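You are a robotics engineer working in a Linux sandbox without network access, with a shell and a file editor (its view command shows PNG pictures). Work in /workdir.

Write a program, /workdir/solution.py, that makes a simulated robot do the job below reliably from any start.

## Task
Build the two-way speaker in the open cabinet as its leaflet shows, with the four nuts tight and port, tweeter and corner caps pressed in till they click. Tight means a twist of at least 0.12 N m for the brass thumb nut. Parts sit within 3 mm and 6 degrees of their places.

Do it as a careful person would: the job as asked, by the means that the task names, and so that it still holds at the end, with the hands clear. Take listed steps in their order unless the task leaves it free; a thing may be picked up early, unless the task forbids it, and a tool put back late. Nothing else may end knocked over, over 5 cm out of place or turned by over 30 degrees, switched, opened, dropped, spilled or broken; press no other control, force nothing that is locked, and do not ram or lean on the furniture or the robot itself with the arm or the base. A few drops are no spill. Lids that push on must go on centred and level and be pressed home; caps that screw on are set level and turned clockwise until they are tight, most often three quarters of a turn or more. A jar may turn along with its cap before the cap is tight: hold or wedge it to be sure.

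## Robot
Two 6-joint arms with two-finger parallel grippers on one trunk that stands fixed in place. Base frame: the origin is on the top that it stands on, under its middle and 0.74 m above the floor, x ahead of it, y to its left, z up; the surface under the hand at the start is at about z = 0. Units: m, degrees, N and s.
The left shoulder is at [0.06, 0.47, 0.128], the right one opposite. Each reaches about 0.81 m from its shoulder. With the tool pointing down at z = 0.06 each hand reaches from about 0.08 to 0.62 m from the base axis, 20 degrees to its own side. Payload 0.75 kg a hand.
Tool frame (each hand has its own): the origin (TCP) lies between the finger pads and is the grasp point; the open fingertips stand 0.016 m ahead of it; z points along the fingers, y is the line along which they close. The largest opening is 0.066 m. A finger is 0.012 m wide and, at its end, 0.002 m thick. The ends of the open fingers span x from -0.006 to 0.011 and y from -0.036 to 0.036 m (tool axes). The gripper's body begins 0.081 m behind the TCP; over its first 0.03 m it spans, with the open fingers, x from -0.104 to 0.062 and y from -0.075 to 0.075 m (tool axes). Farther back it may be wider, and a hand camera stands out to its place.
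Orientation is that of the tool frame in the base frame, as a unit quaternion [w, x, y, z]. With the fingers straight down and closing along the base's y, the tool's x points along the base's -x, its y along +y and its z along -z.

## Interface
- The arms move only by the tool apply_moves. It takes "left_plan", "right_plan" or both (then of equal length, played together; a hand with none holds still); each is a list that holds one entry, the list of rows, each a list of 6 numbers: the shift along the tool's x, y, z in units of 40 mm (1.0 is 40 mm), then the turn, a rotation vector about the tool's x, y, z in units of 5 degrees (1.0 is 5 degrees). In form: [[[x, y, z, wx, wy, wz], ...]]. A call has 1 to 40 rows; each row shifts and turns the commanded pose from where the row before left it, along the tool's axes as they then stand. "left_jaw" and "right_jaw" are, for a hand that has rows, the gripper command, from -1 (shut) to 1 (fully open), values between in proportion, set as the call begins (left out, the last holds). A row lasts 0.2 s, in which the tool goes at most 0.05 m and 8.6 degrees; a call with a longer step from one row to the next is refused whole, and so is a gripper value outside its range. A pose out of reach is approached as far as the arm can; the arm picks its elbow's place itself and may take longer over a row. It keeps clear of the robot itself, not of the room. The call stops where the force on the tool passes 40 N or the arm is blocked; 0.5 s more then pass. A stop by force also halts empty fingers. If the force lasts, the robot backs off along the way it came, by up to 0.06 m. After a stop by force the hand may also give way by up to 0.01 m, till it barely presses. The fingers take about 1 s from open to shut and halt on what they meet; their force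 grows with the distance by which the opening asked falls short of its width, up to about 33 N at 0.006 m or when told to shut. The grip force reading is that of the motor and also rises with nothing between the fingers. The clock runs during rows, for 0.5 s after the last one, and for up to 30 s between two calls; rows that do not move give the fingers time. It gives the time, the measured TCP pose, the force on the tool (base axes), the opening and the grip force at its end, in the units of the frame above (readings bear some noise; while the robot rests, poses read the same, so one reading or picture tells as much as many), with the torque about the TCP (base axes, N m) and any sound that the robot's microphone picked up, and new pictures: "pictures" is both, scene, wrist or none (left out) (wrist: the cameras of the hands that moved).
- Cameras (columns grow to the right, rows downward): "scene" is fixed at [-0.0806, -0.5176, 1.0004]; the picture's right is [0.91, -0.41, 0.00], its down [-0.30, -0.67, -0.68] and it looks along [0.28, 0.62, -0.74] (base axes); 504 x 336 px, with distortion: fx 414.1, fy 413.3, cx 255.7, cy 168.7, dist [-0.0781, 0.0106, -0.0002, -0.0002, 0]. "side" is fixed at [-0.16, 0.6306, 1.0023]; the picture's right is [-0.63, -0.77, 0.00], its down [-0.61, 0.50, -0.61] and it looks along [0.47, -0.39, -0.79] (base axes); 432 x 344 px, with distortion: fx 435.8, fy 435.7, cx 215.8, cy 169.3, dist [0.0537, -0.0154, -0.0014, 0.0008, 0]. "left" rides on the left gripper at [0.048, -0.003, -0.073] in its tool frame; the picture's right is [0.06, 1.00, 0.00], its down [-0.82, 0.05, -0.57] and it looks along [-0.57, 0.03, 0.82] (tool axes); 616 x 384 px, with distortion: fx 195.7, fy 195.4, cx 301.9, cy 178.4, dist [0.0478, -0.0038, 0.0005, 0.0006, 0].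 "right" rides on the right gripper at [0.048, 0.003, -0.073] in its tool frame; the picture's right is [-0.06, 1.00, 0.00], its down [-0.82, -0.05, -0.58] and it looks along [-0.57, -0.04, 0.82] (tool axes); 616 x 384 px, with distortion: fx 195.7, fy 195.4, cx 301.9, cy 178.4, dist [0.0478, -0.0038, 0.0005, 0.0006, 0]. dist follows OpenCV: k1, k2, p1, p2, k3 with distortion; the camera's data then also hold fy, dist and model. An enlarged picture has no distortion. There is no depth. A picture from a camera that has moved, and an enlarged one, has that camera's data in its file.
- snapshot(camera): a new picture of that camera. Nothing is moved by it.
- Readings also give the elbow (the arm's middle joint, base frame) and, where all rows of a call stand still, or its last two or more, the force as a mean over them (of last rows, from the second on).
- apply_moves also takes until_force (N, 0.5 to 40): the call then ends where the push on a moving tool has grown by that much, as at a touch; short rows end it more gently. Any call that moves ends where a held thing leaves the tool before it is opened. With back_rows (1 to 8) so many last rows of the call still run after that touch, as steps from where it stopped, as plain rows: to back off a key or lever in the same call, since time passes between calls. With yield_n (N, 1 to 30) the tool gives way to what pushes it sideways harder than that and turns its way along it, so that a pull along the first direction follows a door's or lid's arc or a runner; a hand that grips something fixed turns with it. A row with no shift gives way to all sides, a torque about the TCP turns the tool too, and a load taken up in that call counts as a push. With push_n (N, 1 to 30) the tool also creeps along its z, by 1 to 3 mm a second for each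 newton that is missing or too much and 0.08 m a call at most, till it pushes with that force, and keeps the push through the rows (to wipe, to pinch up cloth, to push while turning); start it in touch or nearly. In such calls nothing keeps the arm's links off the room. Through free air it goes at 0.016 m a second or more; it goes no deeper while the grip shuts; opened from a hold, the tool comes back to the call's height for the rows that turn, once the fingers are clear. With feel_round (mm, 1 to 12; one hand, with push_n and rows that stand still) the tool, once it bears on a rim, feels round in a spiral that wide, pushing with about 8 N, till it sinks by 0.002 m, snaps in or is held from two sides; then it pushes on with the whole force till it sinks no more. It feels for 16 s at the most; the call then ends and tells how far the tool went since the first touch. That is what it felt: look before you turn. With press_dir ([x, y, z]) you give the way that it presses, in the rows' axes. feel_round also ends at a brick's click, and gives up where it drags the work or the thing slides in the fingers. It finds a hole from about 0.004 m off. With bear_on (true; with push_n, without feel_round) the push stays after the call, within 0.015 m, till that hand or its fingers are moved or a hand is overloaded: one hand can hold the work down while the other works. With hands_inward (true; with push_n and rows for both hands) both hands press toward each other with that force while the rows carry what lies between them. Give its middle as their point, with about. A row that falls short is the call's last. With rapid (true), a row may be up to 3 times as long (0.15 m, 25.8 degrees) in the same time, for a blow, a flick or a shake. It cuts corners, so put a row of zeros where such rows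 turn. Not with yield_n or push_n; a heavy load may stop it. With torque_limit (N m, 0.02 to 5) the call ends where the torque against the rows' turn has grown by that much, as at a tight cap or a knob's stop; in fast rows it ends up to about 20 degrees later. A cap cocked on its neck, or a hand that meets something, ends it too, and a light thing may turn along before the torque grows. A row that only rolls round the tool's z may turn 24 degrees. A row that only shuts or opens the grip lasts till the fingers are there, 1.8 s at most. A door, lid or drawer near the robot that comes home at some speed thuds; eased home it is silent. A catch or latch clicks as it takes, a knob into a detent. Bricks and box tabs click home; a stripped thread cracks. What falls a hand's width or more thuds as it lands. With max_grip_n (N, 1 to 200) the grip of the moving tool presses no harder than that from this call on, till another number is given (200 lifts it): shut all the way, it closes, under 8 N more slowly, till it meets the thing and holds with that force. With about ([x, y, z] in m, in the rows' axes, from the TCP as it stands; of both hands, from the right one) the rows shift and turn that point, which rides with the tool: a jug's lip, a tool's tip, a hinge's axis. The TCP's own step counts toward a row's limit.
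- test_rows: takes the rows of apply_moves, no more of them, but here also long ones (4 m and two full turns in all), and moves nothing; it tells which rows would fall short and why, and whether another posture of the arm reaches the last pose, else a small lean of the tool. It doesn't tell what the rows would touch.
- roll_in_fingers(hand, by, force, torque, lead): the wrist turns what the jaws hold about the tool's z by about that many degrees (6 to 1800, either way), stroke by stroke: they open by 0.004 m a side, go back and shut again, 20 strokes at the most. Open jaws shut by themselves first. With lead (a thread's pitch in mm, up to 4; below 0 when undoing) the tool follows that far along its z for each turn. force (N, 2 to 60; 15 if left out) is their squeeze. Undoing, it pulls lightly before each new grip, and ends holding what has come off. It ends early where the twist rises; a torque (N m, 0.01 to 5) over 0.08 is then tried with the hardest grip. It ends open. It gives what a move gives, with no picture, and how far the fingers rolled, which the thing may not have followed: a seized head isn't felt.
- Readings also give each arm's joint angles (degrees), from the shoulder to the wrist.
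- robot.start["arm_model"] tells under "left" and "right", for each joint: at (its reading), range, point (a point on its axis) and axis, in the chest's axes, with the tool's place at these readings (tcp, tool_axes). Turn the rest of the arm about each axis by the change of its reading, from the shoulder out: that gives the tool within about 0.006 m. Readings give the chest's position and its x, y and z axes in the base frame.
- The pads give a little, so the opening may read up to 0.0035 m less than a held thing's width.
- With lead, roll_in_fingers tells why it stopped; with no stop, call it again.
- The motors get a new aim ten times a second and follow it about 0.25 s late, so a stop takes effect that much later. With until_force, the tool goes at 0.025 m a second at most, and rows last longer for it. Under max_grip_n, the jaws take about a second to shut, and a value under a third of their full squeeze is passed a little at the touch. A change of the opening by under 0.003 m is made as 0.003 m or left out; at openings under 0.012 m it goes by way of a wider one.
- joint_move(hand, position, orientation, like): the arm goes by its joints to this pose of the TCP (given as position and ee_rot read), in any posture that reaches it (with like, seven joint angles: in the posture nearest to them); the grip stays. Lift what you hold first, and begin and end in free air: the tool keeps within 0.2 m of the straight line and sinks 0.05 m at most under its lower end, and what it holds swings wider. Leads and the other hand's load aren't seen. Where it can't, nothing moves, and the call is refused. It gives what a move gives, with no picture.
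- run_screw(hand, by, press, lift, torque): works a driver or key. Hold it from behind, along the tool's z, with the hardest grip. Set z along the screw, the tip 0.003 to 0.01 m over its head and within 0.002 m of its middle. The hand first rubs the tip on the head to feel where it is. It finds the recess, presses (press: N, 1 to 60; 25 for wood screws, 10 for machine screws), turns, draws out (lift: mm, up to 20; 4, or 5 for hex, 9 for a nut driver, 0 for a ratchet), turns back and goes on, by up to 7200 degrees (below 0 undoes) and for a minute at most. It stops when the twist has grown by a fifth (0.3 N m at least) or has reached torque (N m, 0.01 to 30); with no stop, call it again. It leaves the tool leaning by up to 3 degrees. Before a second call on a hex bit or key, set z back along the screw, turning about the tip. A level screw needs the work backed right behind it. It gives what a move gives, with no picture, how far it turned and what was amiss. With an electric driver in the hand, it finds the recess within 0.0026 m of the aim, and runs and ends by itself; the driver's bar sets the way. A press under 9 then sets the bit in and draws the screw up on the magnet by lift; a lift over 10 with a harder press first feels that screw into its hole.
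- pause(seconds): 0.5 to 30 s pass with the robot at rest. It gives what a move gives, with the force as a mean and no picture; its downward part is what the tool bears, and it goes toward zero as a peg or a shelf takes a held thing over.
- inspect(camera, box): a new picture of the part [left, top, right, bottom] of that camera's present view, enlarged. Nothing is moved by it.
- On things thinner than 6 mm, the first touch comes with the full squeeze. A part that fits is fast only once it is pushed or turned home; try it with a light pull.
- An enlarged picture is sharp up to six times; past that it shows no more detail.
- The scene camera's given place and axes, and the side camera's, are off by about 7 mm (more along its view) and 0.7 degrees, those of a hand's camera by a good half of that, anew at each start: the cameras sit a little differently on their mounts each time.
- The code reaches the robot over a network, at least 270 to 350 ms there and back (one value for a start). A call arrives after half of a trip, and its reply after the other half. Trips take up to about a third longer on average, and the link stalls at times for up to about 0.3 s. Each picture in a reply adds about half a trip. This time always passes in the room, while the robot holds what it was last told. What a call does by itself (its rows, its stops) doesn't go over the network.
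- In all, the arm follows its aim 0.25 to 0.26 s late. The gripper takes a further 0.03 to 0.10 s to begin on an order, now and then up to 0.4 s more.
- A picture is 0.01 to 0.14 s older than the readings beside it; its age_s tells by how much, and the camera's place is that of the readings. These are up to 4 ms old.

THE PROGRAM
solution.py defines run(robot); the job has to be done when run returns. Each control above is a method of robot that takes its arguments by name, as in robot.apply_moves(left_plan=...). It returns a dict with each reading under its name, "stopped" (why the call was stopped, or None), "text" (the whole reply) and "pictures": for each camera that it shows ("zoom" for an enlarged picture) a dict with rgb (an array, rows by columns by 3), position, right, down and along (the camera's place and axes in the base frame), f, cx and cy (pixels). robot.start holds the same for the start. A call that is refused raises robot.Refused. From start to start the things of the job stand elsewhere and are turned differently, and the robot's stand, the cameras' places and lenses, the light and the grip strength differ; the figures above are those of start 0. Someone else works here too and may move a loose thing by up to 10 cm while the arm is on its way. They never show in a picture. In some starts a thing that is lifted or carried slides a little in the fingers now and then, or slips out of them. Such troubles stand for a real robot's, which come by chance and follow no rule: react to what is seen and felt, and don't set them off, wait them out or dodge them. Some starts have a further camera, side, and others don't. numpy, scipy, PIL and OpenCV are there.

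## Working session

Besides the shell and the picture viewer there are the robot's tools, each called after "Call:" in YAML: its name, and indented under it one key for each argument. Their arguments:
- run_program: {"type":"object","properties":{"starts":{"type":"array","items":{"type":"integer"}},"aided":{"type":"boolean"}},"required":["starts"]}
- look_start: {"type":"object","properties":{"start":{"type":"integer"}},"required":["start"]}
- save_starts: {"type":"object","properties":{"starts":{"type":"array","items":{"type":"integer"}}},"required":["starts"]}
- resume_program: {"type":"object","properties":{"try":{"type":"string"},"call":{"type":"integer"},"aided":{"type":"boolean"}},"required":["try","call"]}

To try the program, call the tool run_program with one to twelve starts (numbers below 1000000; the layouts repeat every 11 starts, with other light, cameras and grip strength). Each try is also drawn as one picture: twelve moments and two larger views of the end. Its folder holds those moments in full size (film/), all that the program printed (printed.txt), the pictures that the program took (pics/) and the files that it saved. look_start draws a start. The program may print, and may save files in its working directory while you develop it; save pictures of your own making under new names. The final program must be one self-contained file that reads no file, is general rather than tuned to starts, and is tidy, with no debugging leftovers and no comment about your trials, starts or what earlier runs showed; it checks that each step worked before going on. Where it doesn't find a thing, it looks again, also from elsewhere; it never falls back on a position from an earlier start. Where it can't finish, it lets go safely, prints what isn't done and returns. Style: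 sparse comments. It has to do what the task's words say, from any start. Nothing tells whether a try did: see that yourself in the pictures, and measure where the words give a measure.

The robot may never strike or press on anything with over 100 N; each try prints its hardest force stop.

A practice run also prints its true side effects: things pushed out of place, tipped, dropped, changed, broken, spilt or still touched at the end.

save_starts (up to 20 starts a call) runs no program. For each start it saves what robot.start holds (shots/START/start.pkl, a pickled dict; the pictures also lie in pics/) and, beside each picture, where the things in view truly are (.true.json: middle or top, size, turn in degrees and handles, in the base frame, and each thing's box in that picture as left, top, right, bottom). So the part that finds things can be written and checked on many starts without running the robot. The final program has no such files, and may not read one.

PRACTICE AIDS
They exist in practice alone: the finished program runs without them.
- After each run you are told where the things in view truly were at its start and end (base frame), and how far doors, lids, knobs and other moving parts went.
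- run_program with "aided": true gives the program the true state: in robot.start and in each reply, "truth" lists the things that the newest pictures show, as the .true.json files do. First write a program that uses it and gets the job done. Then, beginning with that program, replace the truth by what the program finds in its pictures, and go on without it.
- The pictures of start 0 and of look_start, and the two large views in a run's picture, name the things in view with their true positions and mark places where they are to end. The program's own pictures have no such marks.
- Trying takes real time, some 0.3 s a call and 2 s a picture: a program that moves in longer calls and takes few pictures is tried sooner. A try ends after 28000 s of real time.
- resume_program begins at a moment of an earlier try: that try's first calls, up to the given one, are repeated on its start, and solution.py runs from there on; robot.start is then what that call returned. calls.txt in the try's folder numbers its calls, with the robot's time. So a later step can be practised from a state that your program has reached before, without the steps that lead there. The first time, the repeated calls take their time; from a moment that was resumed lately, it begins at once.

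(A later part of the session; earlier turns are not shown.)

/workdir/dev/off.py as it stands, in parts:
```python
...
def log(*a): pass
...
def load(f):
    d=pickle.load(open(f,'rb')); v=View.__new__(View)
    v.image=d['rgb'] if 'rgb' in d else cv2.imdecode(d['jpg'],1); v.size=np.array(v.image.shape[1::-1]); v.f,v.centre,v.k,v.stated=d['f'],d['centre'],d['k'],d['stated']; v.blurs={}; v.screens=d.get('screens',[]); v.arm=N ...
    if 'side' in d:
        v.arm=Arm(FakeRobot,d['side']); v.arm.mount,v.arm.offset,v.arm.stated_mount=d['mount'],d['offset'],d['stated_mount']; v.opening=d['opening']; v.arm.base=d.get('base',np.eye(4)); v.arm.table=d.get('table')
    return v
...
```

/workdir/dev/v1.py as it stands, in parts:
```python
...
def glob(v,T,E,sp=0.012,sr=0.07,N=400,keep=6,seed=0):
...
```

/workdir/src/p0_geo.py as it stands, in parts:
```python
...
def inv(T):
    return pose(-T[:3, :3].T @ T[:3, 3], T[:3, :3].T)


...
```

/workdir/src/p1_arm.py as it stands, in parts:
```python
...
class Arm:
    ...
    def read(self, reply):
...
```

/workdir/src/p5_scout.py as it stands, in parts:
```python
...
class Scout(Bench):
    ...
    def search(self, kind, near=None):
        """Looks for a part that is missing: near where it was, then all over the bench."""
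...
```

```bash
cd /workdir && cat dev/show.py dev/off.py dev/ed.py; python3 dev/show.py 3 1 021_start2:706,707,708,714,865,873
```

```text
# usage: show.py run_dir call[,call...] [cols] [scale]   draws kept views with their fits
exec(open('/workdir/dev/off.py').read())
def overlay(f,sc=1):
    v=load(f); d=v.d; nm=os.path.basename(f)[:-4]
    if 'held' in nm: im=draw(v,d['grip'],NAMES[d['kind']].edges,frame=inv(v.arm.mount),sc=sc)
    elif 'speaker' in nm:
        B=Builder(FakeRobot); B.fitted=[Thing(NAMES[n],T) for n,T in d['fitted']]; im=draw(v,d['T'],B.speaker_edges,sc=sc)
    elif 'post' in d: im=draw(v,d['T'],globals()[d['post']],sc=sc)
    elif 'kind' in d: im=draw(v,d['T'],NAMES[d['kind']].edges,sc=sc)
    else: im=cv2.resize(v.image[:,:,::-1].copy(),None,fx=sc,fy=sc)
    cv2.putText(im,f.split('/')[-3][4:]+' '+nm,(4,14),0,.5,(0,255,255),1); return im
if __name__=='__main__':
    fs=[]
    for arg in sys.argv[3:]:
        run,calls=arg.split(':'); run=glob.glob(f'/workdir/runs/{run}')[0]
        for c in calls.split(','): fs+=sorted(glob.glob(f'{run}/k/{int(c):04d}_*'))
    tile([overlay(f) for f in fs],int(sys.argv[1]),float(sys.argv[2]))
# offline harness: loads the src parts and rebuilds views from kept pickles
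import sys,glob,pickle,os,time
for f in sorted(glob.glob('/workdir/src/p*.py')): exec(compile(open(f).read(),f,'exec'))
np.set_printoptions(precision=2,suppress=True,linewidth=200)
def log(*a): pass
def keep(*a,**k): pass
class FakeRobot: start=pickle.load(open('/workdir/shots/0/start.pkl','rb'))
def load(f):
    d=pickle.load(open(f,'rb')); v=View.__new__(View)
    v.image=d['rgb'] if 'rgb' in d else cv2.imdecode(d['jpg'],1); v.size=np.array(v.image.shape[1::-1]); v.f,v.centre,v.k,v.stated=d['f'],d['centre'],d['k'],d['stated']; v.blurs={}; v.screens=d.get('screens',[]); v.arm=None; v.d=d
    if 'side' in d:
        v.arm=Arm(FakeRobot,d['side']); v.arm.mount,v.arm.offset,v.arm.stated_mount=d['mount'],d['offset'],d['stated_mount']; v.opening=d['opening']; v.arm.base=d.get('base',np.eye(4)); v.arm.table=d.get('table')
    return v
def draw(v,T,model,im=None,sc=1,col=(0,0,255),frame=None):
    if im is None: im=cv2.resize(v.image[:,:,::-1].copy(),None,fx=sc,fy=sc,interpolation=cv2.INTER_CUBIC)
    C=(inv(v.eye) if frame is None else frame)@T; E=visible_edges(v,C,model)
    for p in v.project(app(C,E[:,:3])): cv2.circle(im,(int((p[0]+.5)*sc*16-8),int((p[1]+.5)*sc*16-8)),16,col,-1,cv2.LINE_AA,4)
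    return im
def tile(ims,nc,sc=1,out='/tmp/m.png'):
    h=max(i.shape[0] for i in ims); w=max(i.shape[1] for i in ims); M=np.zeros((-(-len(ims)//nc)*h,nc*w,3),np.uint8)
    for k,i in enumerate(ims): M[k//nc*h:k//nc*h+i.shape[0],k%nc*w:k%nc*w+i.shape[1]]=i
    cv2.imwrite(out,cv2.resize(M,None,fx=sc,fy=sc,interpolation=cv2.INTER_AREA))
KINDS={'cabinet':CABINET,'board':BOARD,'block':BLOCK,'brace':BRACE,'baffle':BAFFLE,'tweeter':TWEETER,'tube':PORT,'woofer':WOOFER,'washer':WASHER,'nut':NUT,'cap':CAP}
SURVEYS=['/workdir/runs/009_start7']+[f'/workdir/runs/010_start{k}' for k in(0,3,5,6,8,9)]
def truths(tr):
    return [Thing(KINDS[t['name'].split()[-1]],flat(t['centre'][0]*1000,t['centre'][1]*1000,12 if 'baffle' in t['name'] else 0,t['yaw']*DEG)) for t in tr if t['name'].split()[-1] in KINDS]

NAMES={k.name:k for k in KIT+[CABINET]}
def sub(f,*pairs):
    f='/workdir/'+f; s=open(f).read()
    for a,b in pairs:
        assert s.count(a)>=1,(f,a); s=s.replace(a,b)
    open(f,'w').write(s)
def span(f,a,b,new):
    f='/workdir/'+f; s=open(f).read(); i=s.index(a); j=s.index(b,i+1) if b else len(s)
    open(f,'w').write(s[:i]+new+s[j:])
```

View /tmp/m.png

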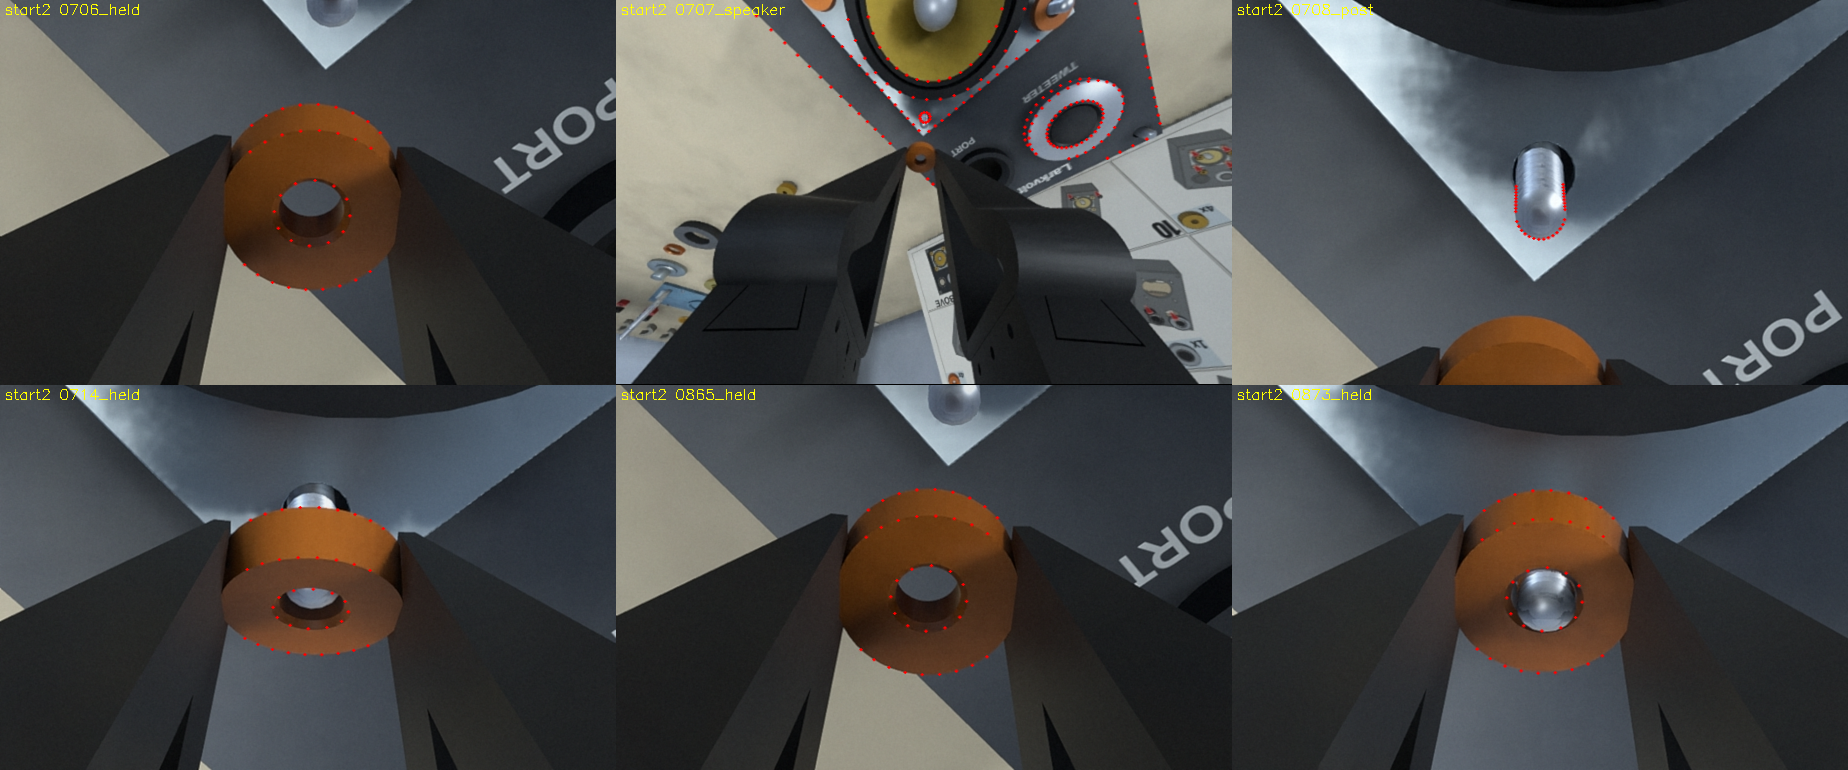

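```bash
cd /workdir && cat > /tmp/wash2.py <<'E'
exec(open('/workdir/dev/off.py').read())
import re
def vecs(l): return [np.array([float(x) for x in re.split('[ ,]+',v.strip())]) for v in re.findall(r'\[([-0-9 .,e]+)\]',l)]
for run in sorted(glob.glob('runs/021_start*')):
    L=open(run+'/log.txt').read().split('\n'); kind=None
    for i,l in enumerate(L):
        if not l.startswith('['): continue
        c=int(l[1:].split()[0])
        if '] held ' in l: kind=re.search(r'held ([a-z ]+) ',l).group(1); hc=c
        if '] speaker ' in l: sp=vecs(l)[0]
        if '] post ' in l: v=load(f'{run}/k/{c:04d}_post.pkl'); P=v.d['T']; ex=(inv(P)@v.tool)[:3,0]; ey=(inv(P)@v.tool)[:3,1]; lo=[]
        if '] lower ' in l and kind in('washer','thumb nut','corner cap'):
            m,F=vecs(l)[:2]; h=float(l.split('lower')[1].split()[0]); lo.append((h,m,F))
        if '] seat ' in l and kind in('washer','thumb nut','corner cap') and lo:
            s=vecs(l)[0]
            print(run[-2:],kind.ljust(10),'fitz %5.2f'%P[2,3],' | '.join('h%5.1f x%5.2f y%5.2f z%5.2f Fz%5.1f'%(h,m@ex,m@ey,m[2]+h,F[2]) for h,m,F in lo),'| after: spz %5.2f seatz %5.2f'%(sp[2],s[2]), 'landed abs %5.2f'%(P[2,3]+lo[-1][0]+lo[-1][1][2])); lo=[]
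        if 'not in' in l: print('   BAD',kind,'fitz %5.2f'%P[2,3],' | '.join('h%5.1f x%5.2f y%5.2f z%5.2f Fz%5.1f'%(h,m@ex,m@ey,m[2]+h,F[2]) for h,m,F in lo))
E
python3 /tmp/wash2.py
```

```text
   BAD washer fitz  0.41 h  9.6 x-0.11 y-0.31 z14.28 Fz 14.9
t1 washer     fitz  0.41 h  9.6 x 1.09 y-0.40 z 7.63 Fz  2.2 | h -2.0 x 1.14 y 0.15 z-0.23 Fz 14.0 | after: spz  0.29 seatz  0.30 landed abs  0.18
   BAD washer fitz  0.68 h  9.6 x 0.01 y-0.61 z14.25 Fz 15.9
t1 washer     fitz  0.53 h  9.6 x-0.27 y-0.34 z11.61 Fz  3.2 | h -2.0 x 0.50 y-0.60 z 0.31 Fz  2.8 | after: spz  0.20 seatz  0.20 landed abs  0.84
t1 washer     fitz -0.57 h  9.6 x 0.49 y 0.35 z11.15 Fz  2.7 | h -2.0 x 0.28 y 0.44 z 1.14 Fz 16.4 | after: spz -0.49 seatz  0.85 landed abs  0.57
   BAD washer fitz -0.39 h  9.6 x 0.39 y-0.14 z 7.98 Fz  4.1
t1 washer     fitz -0.41 h  9.6 x-0.07 y 0.14 z 9.67 Fz  4.0 | h -2.0 x-0.44 y 0.18 z 1.16 Fz  4.4 | after: spz -0.38 seatz  0.85 landed abs  0.75
t1 thumb nut  fitz -0.12 h  4.6 x-0.53 y-0.33 z 4.51 Fz  3.9 | h  2.3 x-0.31 y-0.39 z 4.62 Fz  5.2 | after: spz -0.03 seatz -0.13 landed abs  4.50
t1 thumb nut  fitz  0.48 h  4.6 x-0.40 y 0.78 z 5.09 Fz  1.1 | h  2.3 x-0.25 y 0.73 z 4.36 Fz  2.9 | after: spz  0.13 seatz -0.50 landed abs  4.84
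t1 thumb nut  fitz -0.50 h  4.6 x 0.57 y 0.79 z 4.94 Fz  6.8 | h  2.3 x 0.58 y 0.72 z 4.96 Fz  4.5 | after: spz -0.48 seatz  0.54 landed abs  4.46
t1 thumb nut  fitz -0.37 h  4.6 x-0.43 y-0.18 z 4.31 Fz  4.9 | h  2.3 x-0.41 y-0.26 z 4.42 Fz 18.9 | after: spz -0.29 seatz -0.05 landed abs  4.05
t1 corner cap fitz  0.22 h  1.4 x 0.20 y-0.53 z 2.36 Fz  2.3 | h -0.7 x-0.32 y-0.44 z 0.43 Fz 11.1 | after: spz  0.25 seatz -0.05 landed abs  0.65
t1 corner cap fitz -0.04 h  1.4 x 0.15 y-0.42 z 1.24 Fz  4.2 | h -0.7 x 0.24 y-0.48 z 0.99 Fz  8.7 | after: spz  0.28 seatz  0.02 landed abs  0.95
t1 corner cap fitz  0.07 h  1.4 x 0.00 y 0.26 z 0.70 Fz  5.2 | h -0.7 x-0.09 y 0.28 z 0.79 Fz  3.0 | after: spz -0.14 seatz  0.18 landed abs  0.86
t1 corner cap fitz -0.59 h  1.4 x 0.07 y 0.15 z 1.86 Fz  8.0 | h -0.7 x-0.13 y-0.20 z 1.29 Fz  5.8 | after: spz -0.32 seatz -1.70 landed abs  0.70
t2 washer     fitz  0.46 h  9.6 x 0.15 y 0.09 z 9.14 Fz  2.6 | h -2.0 x 0.21 y 0.23 z-0.18 Fz 12.9 | after: spz  0.29 seatz -0.77 landed abs  0.28
t2 washer     fitz  0.12 h  9.6 x 0.03 y 0.11 z 9.98 Fz  3.0 | h -2.0 x-0.00 y 0.32 z-0.07 Fz 10.4 | after: spz  0.05 seatz  0.01 landed abs  0.05
t2 washer     fitz -0.34 h  9.6 x 0.24 y 0.28 z10.11 Fz  2.7 | h -2.0 x 0.15 y-0.28 z 0.71 Fz  9.1 | after: spz -0.31 seatz  0.32 landed abs  0.37
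   BAD washer fitz -1.29 h  9.6 x-2.02 y 0.20 z14.07 Fz 14.4
   BAD washer fitz -1.31 h  9.6 x-0.01 y-0.12 z12.56 Fz  8.7
   BAD washer fitz -1.32 h  9.6 x-0.29 y-0.27 z15.06 Fz 11.8
   BAD washer fitz -1.17 h  9.6 x-0.84 y 0.31 z15.63 Fz 14.1
   BAD washer fitz -1.43 h  9.6 x 0.87 y-0.08 z 8.92 Fz  4.2
   BAD washer fitz -1.33 h  9.6 x 0.81 y 0.14 z10.77 Fz  4.3
t2 washer     fitz -1.26 h  9.6 x 0.43 y-0.14 z 9.42 Fz  2.7 | h -2.0 x 0.07 y 0.45 z 1.42 Fz  3.4 | after: spz -0.35 seatz  0.59 landed abs  0.16
t2 thumb nut  fitz  0.91 h  4.6 x-0.55 y 0.08 z 5.89 Fz  5.0 | h  2.3 x-0.68 y 0.14 z 3.27 Fz  8.8 | after: spz -0.60 seatz -0.38 landed abs  4.18
t2 thumb nut  fitz  0.58 h  4.6 x-0.67 y 0.43 z 7.34 Fz 16.0 | h  2.3 x-0.50 y 0.60 z 2.96 Fz  2.3 | after: spz  0.04 seatz -0.81 landed abs  3.54
t2 thumb nut  fitz -0.71 h  4.6 x 0.75 y 0.07 z 5.13 Fz  5.7 | h  2.3 x 0.81 y 0.01 z 5.13 Fz 11.7 | after: spz -0.67 seatz  0.59 landed abs  4.42
   BAD thumb nut fitz -1.04 h  4.6 x-0.27 y 0.29 z10.10 Fz 11.3
t2 thumb nut  fitz -0.88 h  4.6 x 0.30 y-0.09 z 5.05 Fz  3.0 | h  2.3 x 0.23 y-0.10 z 4.91 Fz 16.6 | after: spz  0.12 seatz -0.43 landed abs  4.03
t2 corner cap fitz  0.54 h  1.4 x 0.17 y 0.54 z 1.79 Fz  3.9 | h -0.7 x 0.02 y 0.58 z 0.30 Fz  7.0 | after: spz  0.15 seatz -0.35 landed abs  0.84
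t2 corner cap fitz  0.88 h  1.4 x-0.26 y 0.17 z 2.13 Fz  2.7 | h -0.7 x 0.13 y-0.20 z 0.15 Fz  1.7 | after: spz  0.61 seatz -0.64 landed abs  1.03
t2 corner cap fitz -0.10 h  1.4 x 0.09 y-0.14 z 3.83 Fz  3.2 | h -0.7 x 0.01 y-0.31 z 2.08 Fz  2.3 | after: spz -0.28 seatz  0.56 landed abs  1.98
t2 corner cap fitz -0.04 h  1.4 x 0.30 y-0.10 z 1.56 Fz -1.9 | h -0.7 x-0.10 y 0.13 z 0.52 Fz  5.7 | after: spz  0.26 seatz  0.28 landed abs  0.48
   BAD washer fitz  0.01 h  9.6 x 0.17 y-0.03 z10.33 Fz  3.4
   BAD washer fitz -0.03 h  9.6 x-0.40 y-0.10 z14.80 Fz 13.6
t8 washer     fitz -0.23 h  9.6 x 1.21 y-0.03 z 9.19 Fz  3.2 | h -2.0 x 1.21 y-0.35 z 0.35 Fz 15.2 | after: spz  0.32 seatz  0.05 landed abs  0.12
t8 washer     fitz  0.29 h  9.6 x-1.28 y-0.19 z 8.99 Fz  3.0 | h -2.0 x-1.53 y-0.51 z 0.84 Fz 10.2 | after: spz  0.35 seatz -0.01 landed abs  1.13
   BAD washer fitz  0.23 h  9.6 x-0.41 y 0.69 z14.88 Fz 10.7
t8 washer     fitz  0.40 h  9.6 x 0.07 y 0.15 z 8.68 Fz  3.0 | h -2.0 x-0.20 y 0.34 z-0.43 Fz 14.6 | after: spz  0.37 seatz  0.37 landed abs -0.03
t8 washer     fitz  0.01 h  9.6 x 0.36 y 0.19 z 8.99 Fz  3.2 | h -2.0 x 0.14 y 0.52 z 0.57 Fz  3.6 | after: spz  0.16 seatz  0.26 landed abs  0.58
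t8 thumb nut  fitz -0.40 h  4.6 x-0.44 y 0.38 z 4.80 Fz  5.7 | h  2.3 x-0.01 y 0.33 z 4.73 Fz 12.8 | after: spz -0.43 seatz  0.02 landed abs  4.33
t8 thumb nut  fitz  0.52 h  4.6 x 0.44 y-0.57 z 5.31 Fz  2.7 | h  2.3 x 0.21 y-0.38 z 3.80 Fz  3.3 | after: spz -0.27 seatz -0.37 landed abs  4.32
t8 thumb nut  fitz -0.30 h  4.6 x 0.43 y 0.31 z 6.25 Fz  2.2 | h  2.3 x 0.52 y 0.11 z 4.79 Fz 15.0 | after: spz -0.08 seatz -0.48 landed abs  4.49
t8 thumb nut  fitz  0.08 h  4.6 x-0.15 y-0.32 z 5.44 Fz  2.2 | h  2.3 x 0.13 y-0.07 z 4.60 Fz  4.2 | after: spz  0.14 seatz -0.48 landed abs  4.68
t8 corner cap fitz -1.61 h  1.4 x 0.16 y-0.36 z 2.37 Fz  6.4 | h -0.7 x 0.08 y-0.32 z 2.20 Fz 14.1 | after: spz -0.84 seatz  1.15 landed abs  0.59
t8 corner cap fitz  0.43 h  1.4 x 0.15 y 0.24 z 1.35 Fz  3.3 | h -0.7 x-0.19 y 0.27 z 0.77 Fz  6.5 | after: spz  0.36 seatz  0.03 landed abs  1.20
t8 corner cap fitz -0.12 h  1.4 x 0.58 y 0.08 z 1.01 Fz  1.7 | h -0.7 x 0.28 y 0.17 z 0.95 Fz  6.2 | after: spz -0.24 seatz  1.38 landed abs  0.83
t8 corner cap fitz -0.12 h -0.7 x-0.05 y 0.73 z 3.56 Fz 13.5 | after: spz -0.08 seatz  0.17 landed abs  3.44
t8 corner cap fitz  0.13 h  1.4 x 0.01 y 0.52 z 1.22 Fz  3.1 | h -0.7 x-0.25 y 0.15 z 0.75 Fz 18.2 | after: spz  0.22 seatz  0.17 landed abs  0.88
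```

```bash
cd /workdir && cat runs/021_start*/log.txt | grep "  settle" | python3 -c "
import sys,re,numpy as np
np.set_printoptions(precision=2,suppress=True,linewidth=200)
R=[]
for l in sys.stdin:
    v=[np.array([float(x) for x in s.split()]) for s in re.findall(r'\[([-0-9 .e]+)\]',l)]
    R.append(np.r_[v[0],v[1],v[2]])
R=np.array(R); q2=R[:,10]
for a,b in((-40,0),(0,15),(15,25),(25,35),(35,45),(45,70)):
    m=(q2>=a)&(q2<b)
    if m.any(): print(a,b,m.sum(),'xy med',np.median(np.hypot(R[m,0],R[m,1])).round(2),'z mean/sd',R[m,2].mean().round(2),R[m,2].std().round(2),'dq mean',R[m,3:9].mean(0),'sd',R[m,3:9].std(0))
print(R[abs(R[:,2])>2.5])
"; grep -B8 -A8 "left the tool" runs/021_start1/log.txt | cut -c1-160; sed -n 355,365p runs/021_start1/calls.txt | cut -c1-200
```

```text
-40 0 46 xy med 0.66 z mean/sd -0.12 0.71 dq mean [-0.02 -0.01 -0.02 -0.01  0.   -0.01] sd [0.12 0.15 0.13 0.19 0.19 0.26]
0 15 76 xy med 0.65 z mean/sd -0.27 0.77 dq mean [-0.   -0.04 -0.01 -0.    0.01  0.02] sd [0.11 0.13 0.16 0.18 0.18 0.25]
15 25 41 xy med 0.58 z mean/sd -0.07 1.18 dq mean [ 0.01  0.   -0.02  0.    0.04  0.02] sd [0.08 0.12 0.17 0.19 0.22 0.2 ]
25 35 43 xy med 0.84 z mean/sd 0.16 1.06 dq mean [-0.01 -0.03  0.08 -0.02 -0.06  0.04] sd [0.1  0.14 0.23 0.22 0.26 0.24]
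35 45 21 xy med 1.03 z mean/sd 0.26 0.92 dq mean [-0.01  0.    0.05  0.03 -0.01  0.01] sd [0.06 0.19 0.41 0.14 0.3  0.18]
45 70 54 xy med 1.06 z mean/sd -0.08 2.13 dq mean [-0.   -0.01  0.   -0.03  0.    0.06] sd [0.07 0.21 0.51 0.19 0.42 0.25]
[[  0.5    0.49   4.43   0.12   0.36   0.35  -0.06  -0.54   0.15  48.49  16.47  90.    -0.71  72.72   8.  ]
 [  0.67  -0.71   2.67  -0.01   0.07   0.36   0.01  -0.21  -0.2   46.57  49.25  49.76  -6.8   72.29  44.  ]
 [  0.24   1.12  -3.9    0.05  -0.39  -0.3    0.02   0.48  -0.02  82.32  16.24 109.47   1.47  53.92   7.18]
 [ -0.41  -1.99   2.82  -0.15  -0.13   0.76  -0.05  -0.5    0.28  51.61  52.68  46.02 -14.47  61.52  40.91]
 [  1.2   -0.11   3.24  -0.02   0.26   0.1    0.27   0.    -0.4   46.21  49.17  50.19   3.92  68.8  -13.49]
 [ -0.52   0.9   -4.63  -0.01  -0.44   0.01   0.12  -0.07  -0.3   46.21  48.47  50.11   3.77  68.73 -13.39]
 [ -1.46   0.85   4.11  -0.01   0.36   0.13  -0.15  -0.75   0.18  50.42  53.29  42.6   -8.98  75.7   53.33]
 [ -2.07   2.54  -3.31  -0.02   0.22  -0.97   0.13   0.18  -0.25  46.32  49.04  49.28   3.82  68.92 -13.57]
 [ -0.61  -0.32  -2.7   -0.05   0.07  -0.68  -0.06   0.73   0.13  46.28  48.89  49.58   3.64  69.47 -13.19]
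 [ -0.49  -1.66   5.26  -0.05   0.09   0.84  -0.08  -0.62   0.2   81.12  51.96  46.07   0.33  81.88  -7.06]
 [ -0.17  -0.71  -2.79   0.06  -0.35   0.13  -0.23   0.21   0.13  81.23  51.52  45.36   0.18  82.71  -7.13]
 [ -0.92   0.84  -3.66   0.    -0.01  -0.68  -0.21   0.53   0.41  81.02  51.86  44.58   0.2   82.99  23.  ]
 [ -0.34  -0.42   3.27  -0.04  -0.11   0.84  -0.01  -0.83   0.07  80.98  51.77  46.1    0.4   81.63  22.66]
 [ -0.13   1.03  -3.02   0.05  -0.02  -0.54  -0.12   0.29   0.03  81.16  51.65  40.1    0.3   87.63   7.4 ]
 [ -0.36  -0.39   3.24   0.03  -0.17   0.95  -0.2   -0.84  -0.26  81.14  51.5   41.59   0.23  86.49   7.11]
 [ -1.74   1.43  -4.78  -0.04  -0.08  -0.8   -0.25   0.63   0.01  74.26  45.58  59.     0.18  74.71   0.8 ]
 [ -0.07   1.54  -2.82   0.07   0.2   -0.93   0.13   0.79   0.38  37.38  49.71  50.56   0.78  79.18  -5.87]]
[351 656s] speaker 0.81 163 [-0.5  -0.07 -0.27] [-0.22 -0.08 -0.08]
[352 656s] seat port 0.93 51 [-0.12  0.03  0.84] [-0.19 -0.   -0.  ]
[352 656s] === state port wall 614
[353 656s] watch 3 0.76 227 [0.49 0.38 0.  ] [-0.    0.    0.14]
[355 662s] sight woofer 1.0 113 [-0.38  0.98 -0.06]
[359 670s]   settle [0.86 0.13 1.38] [ 0.01  0.16 -0.01  0.18  0.05 -0.1 ] [ 56.16  39.81  63.6   -0.62  76.81 -33.76]
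[359 670s] take woofer left spin 180.0 pitch 0.0 room 45.76 miss 0.87 high -1.38
[360 672s] shut 19.3 32.9
[362 675s]   ~ apply_moves {'stopped': 'stopped in row 4 (left hand): the held thing left the tool; the commanded pose is now the measured one'}
[362 675s] SETBACK the woofer slipped out of the fingers
[366 686s] identify woofer [(3.0, array([355.,  34.]))]
[368 688s] watch 5 0.75 234 [-0.07 -0.03  0.  ] [-0.   -0.   -0.05]
[371 696s] speaker 0.76 161 [ 0.57  0.71 -0.46] [-0.09 -0.02 -0.01]
[372 696s] watch 3 0.78 242 [-0.47 -0.71  0.  ] [-0.   -0.    0.03]
[374 701s] sight woofer 1.0 115 [-0.4  -0.2   0.12]
[378 709s]   settle [-0.31  0.09 -1.44] [ 0.01 -0.06 -0.17 -0.08  0.19  0.11] [ 56.11  39.48  63.58  -0.87  76.89 -30.27]
[378 709s] take woofer left spin 270.0 pitch 0.0 room 46.59 miss 0.32 high 1.44
355 662.8 s inspect
356 664.5 s apply_moves
357 666.4 s apply_moves
358 668.5 s apply_moves
359 670.4 s apply_moves
360 671.6 s apply_moves
361 672.9 s apply_moves
362 675.1 s apply_moves
363 676.1 s apply_moves
364 681.0 s apply_moves
365 685.7 s apply_moves
```

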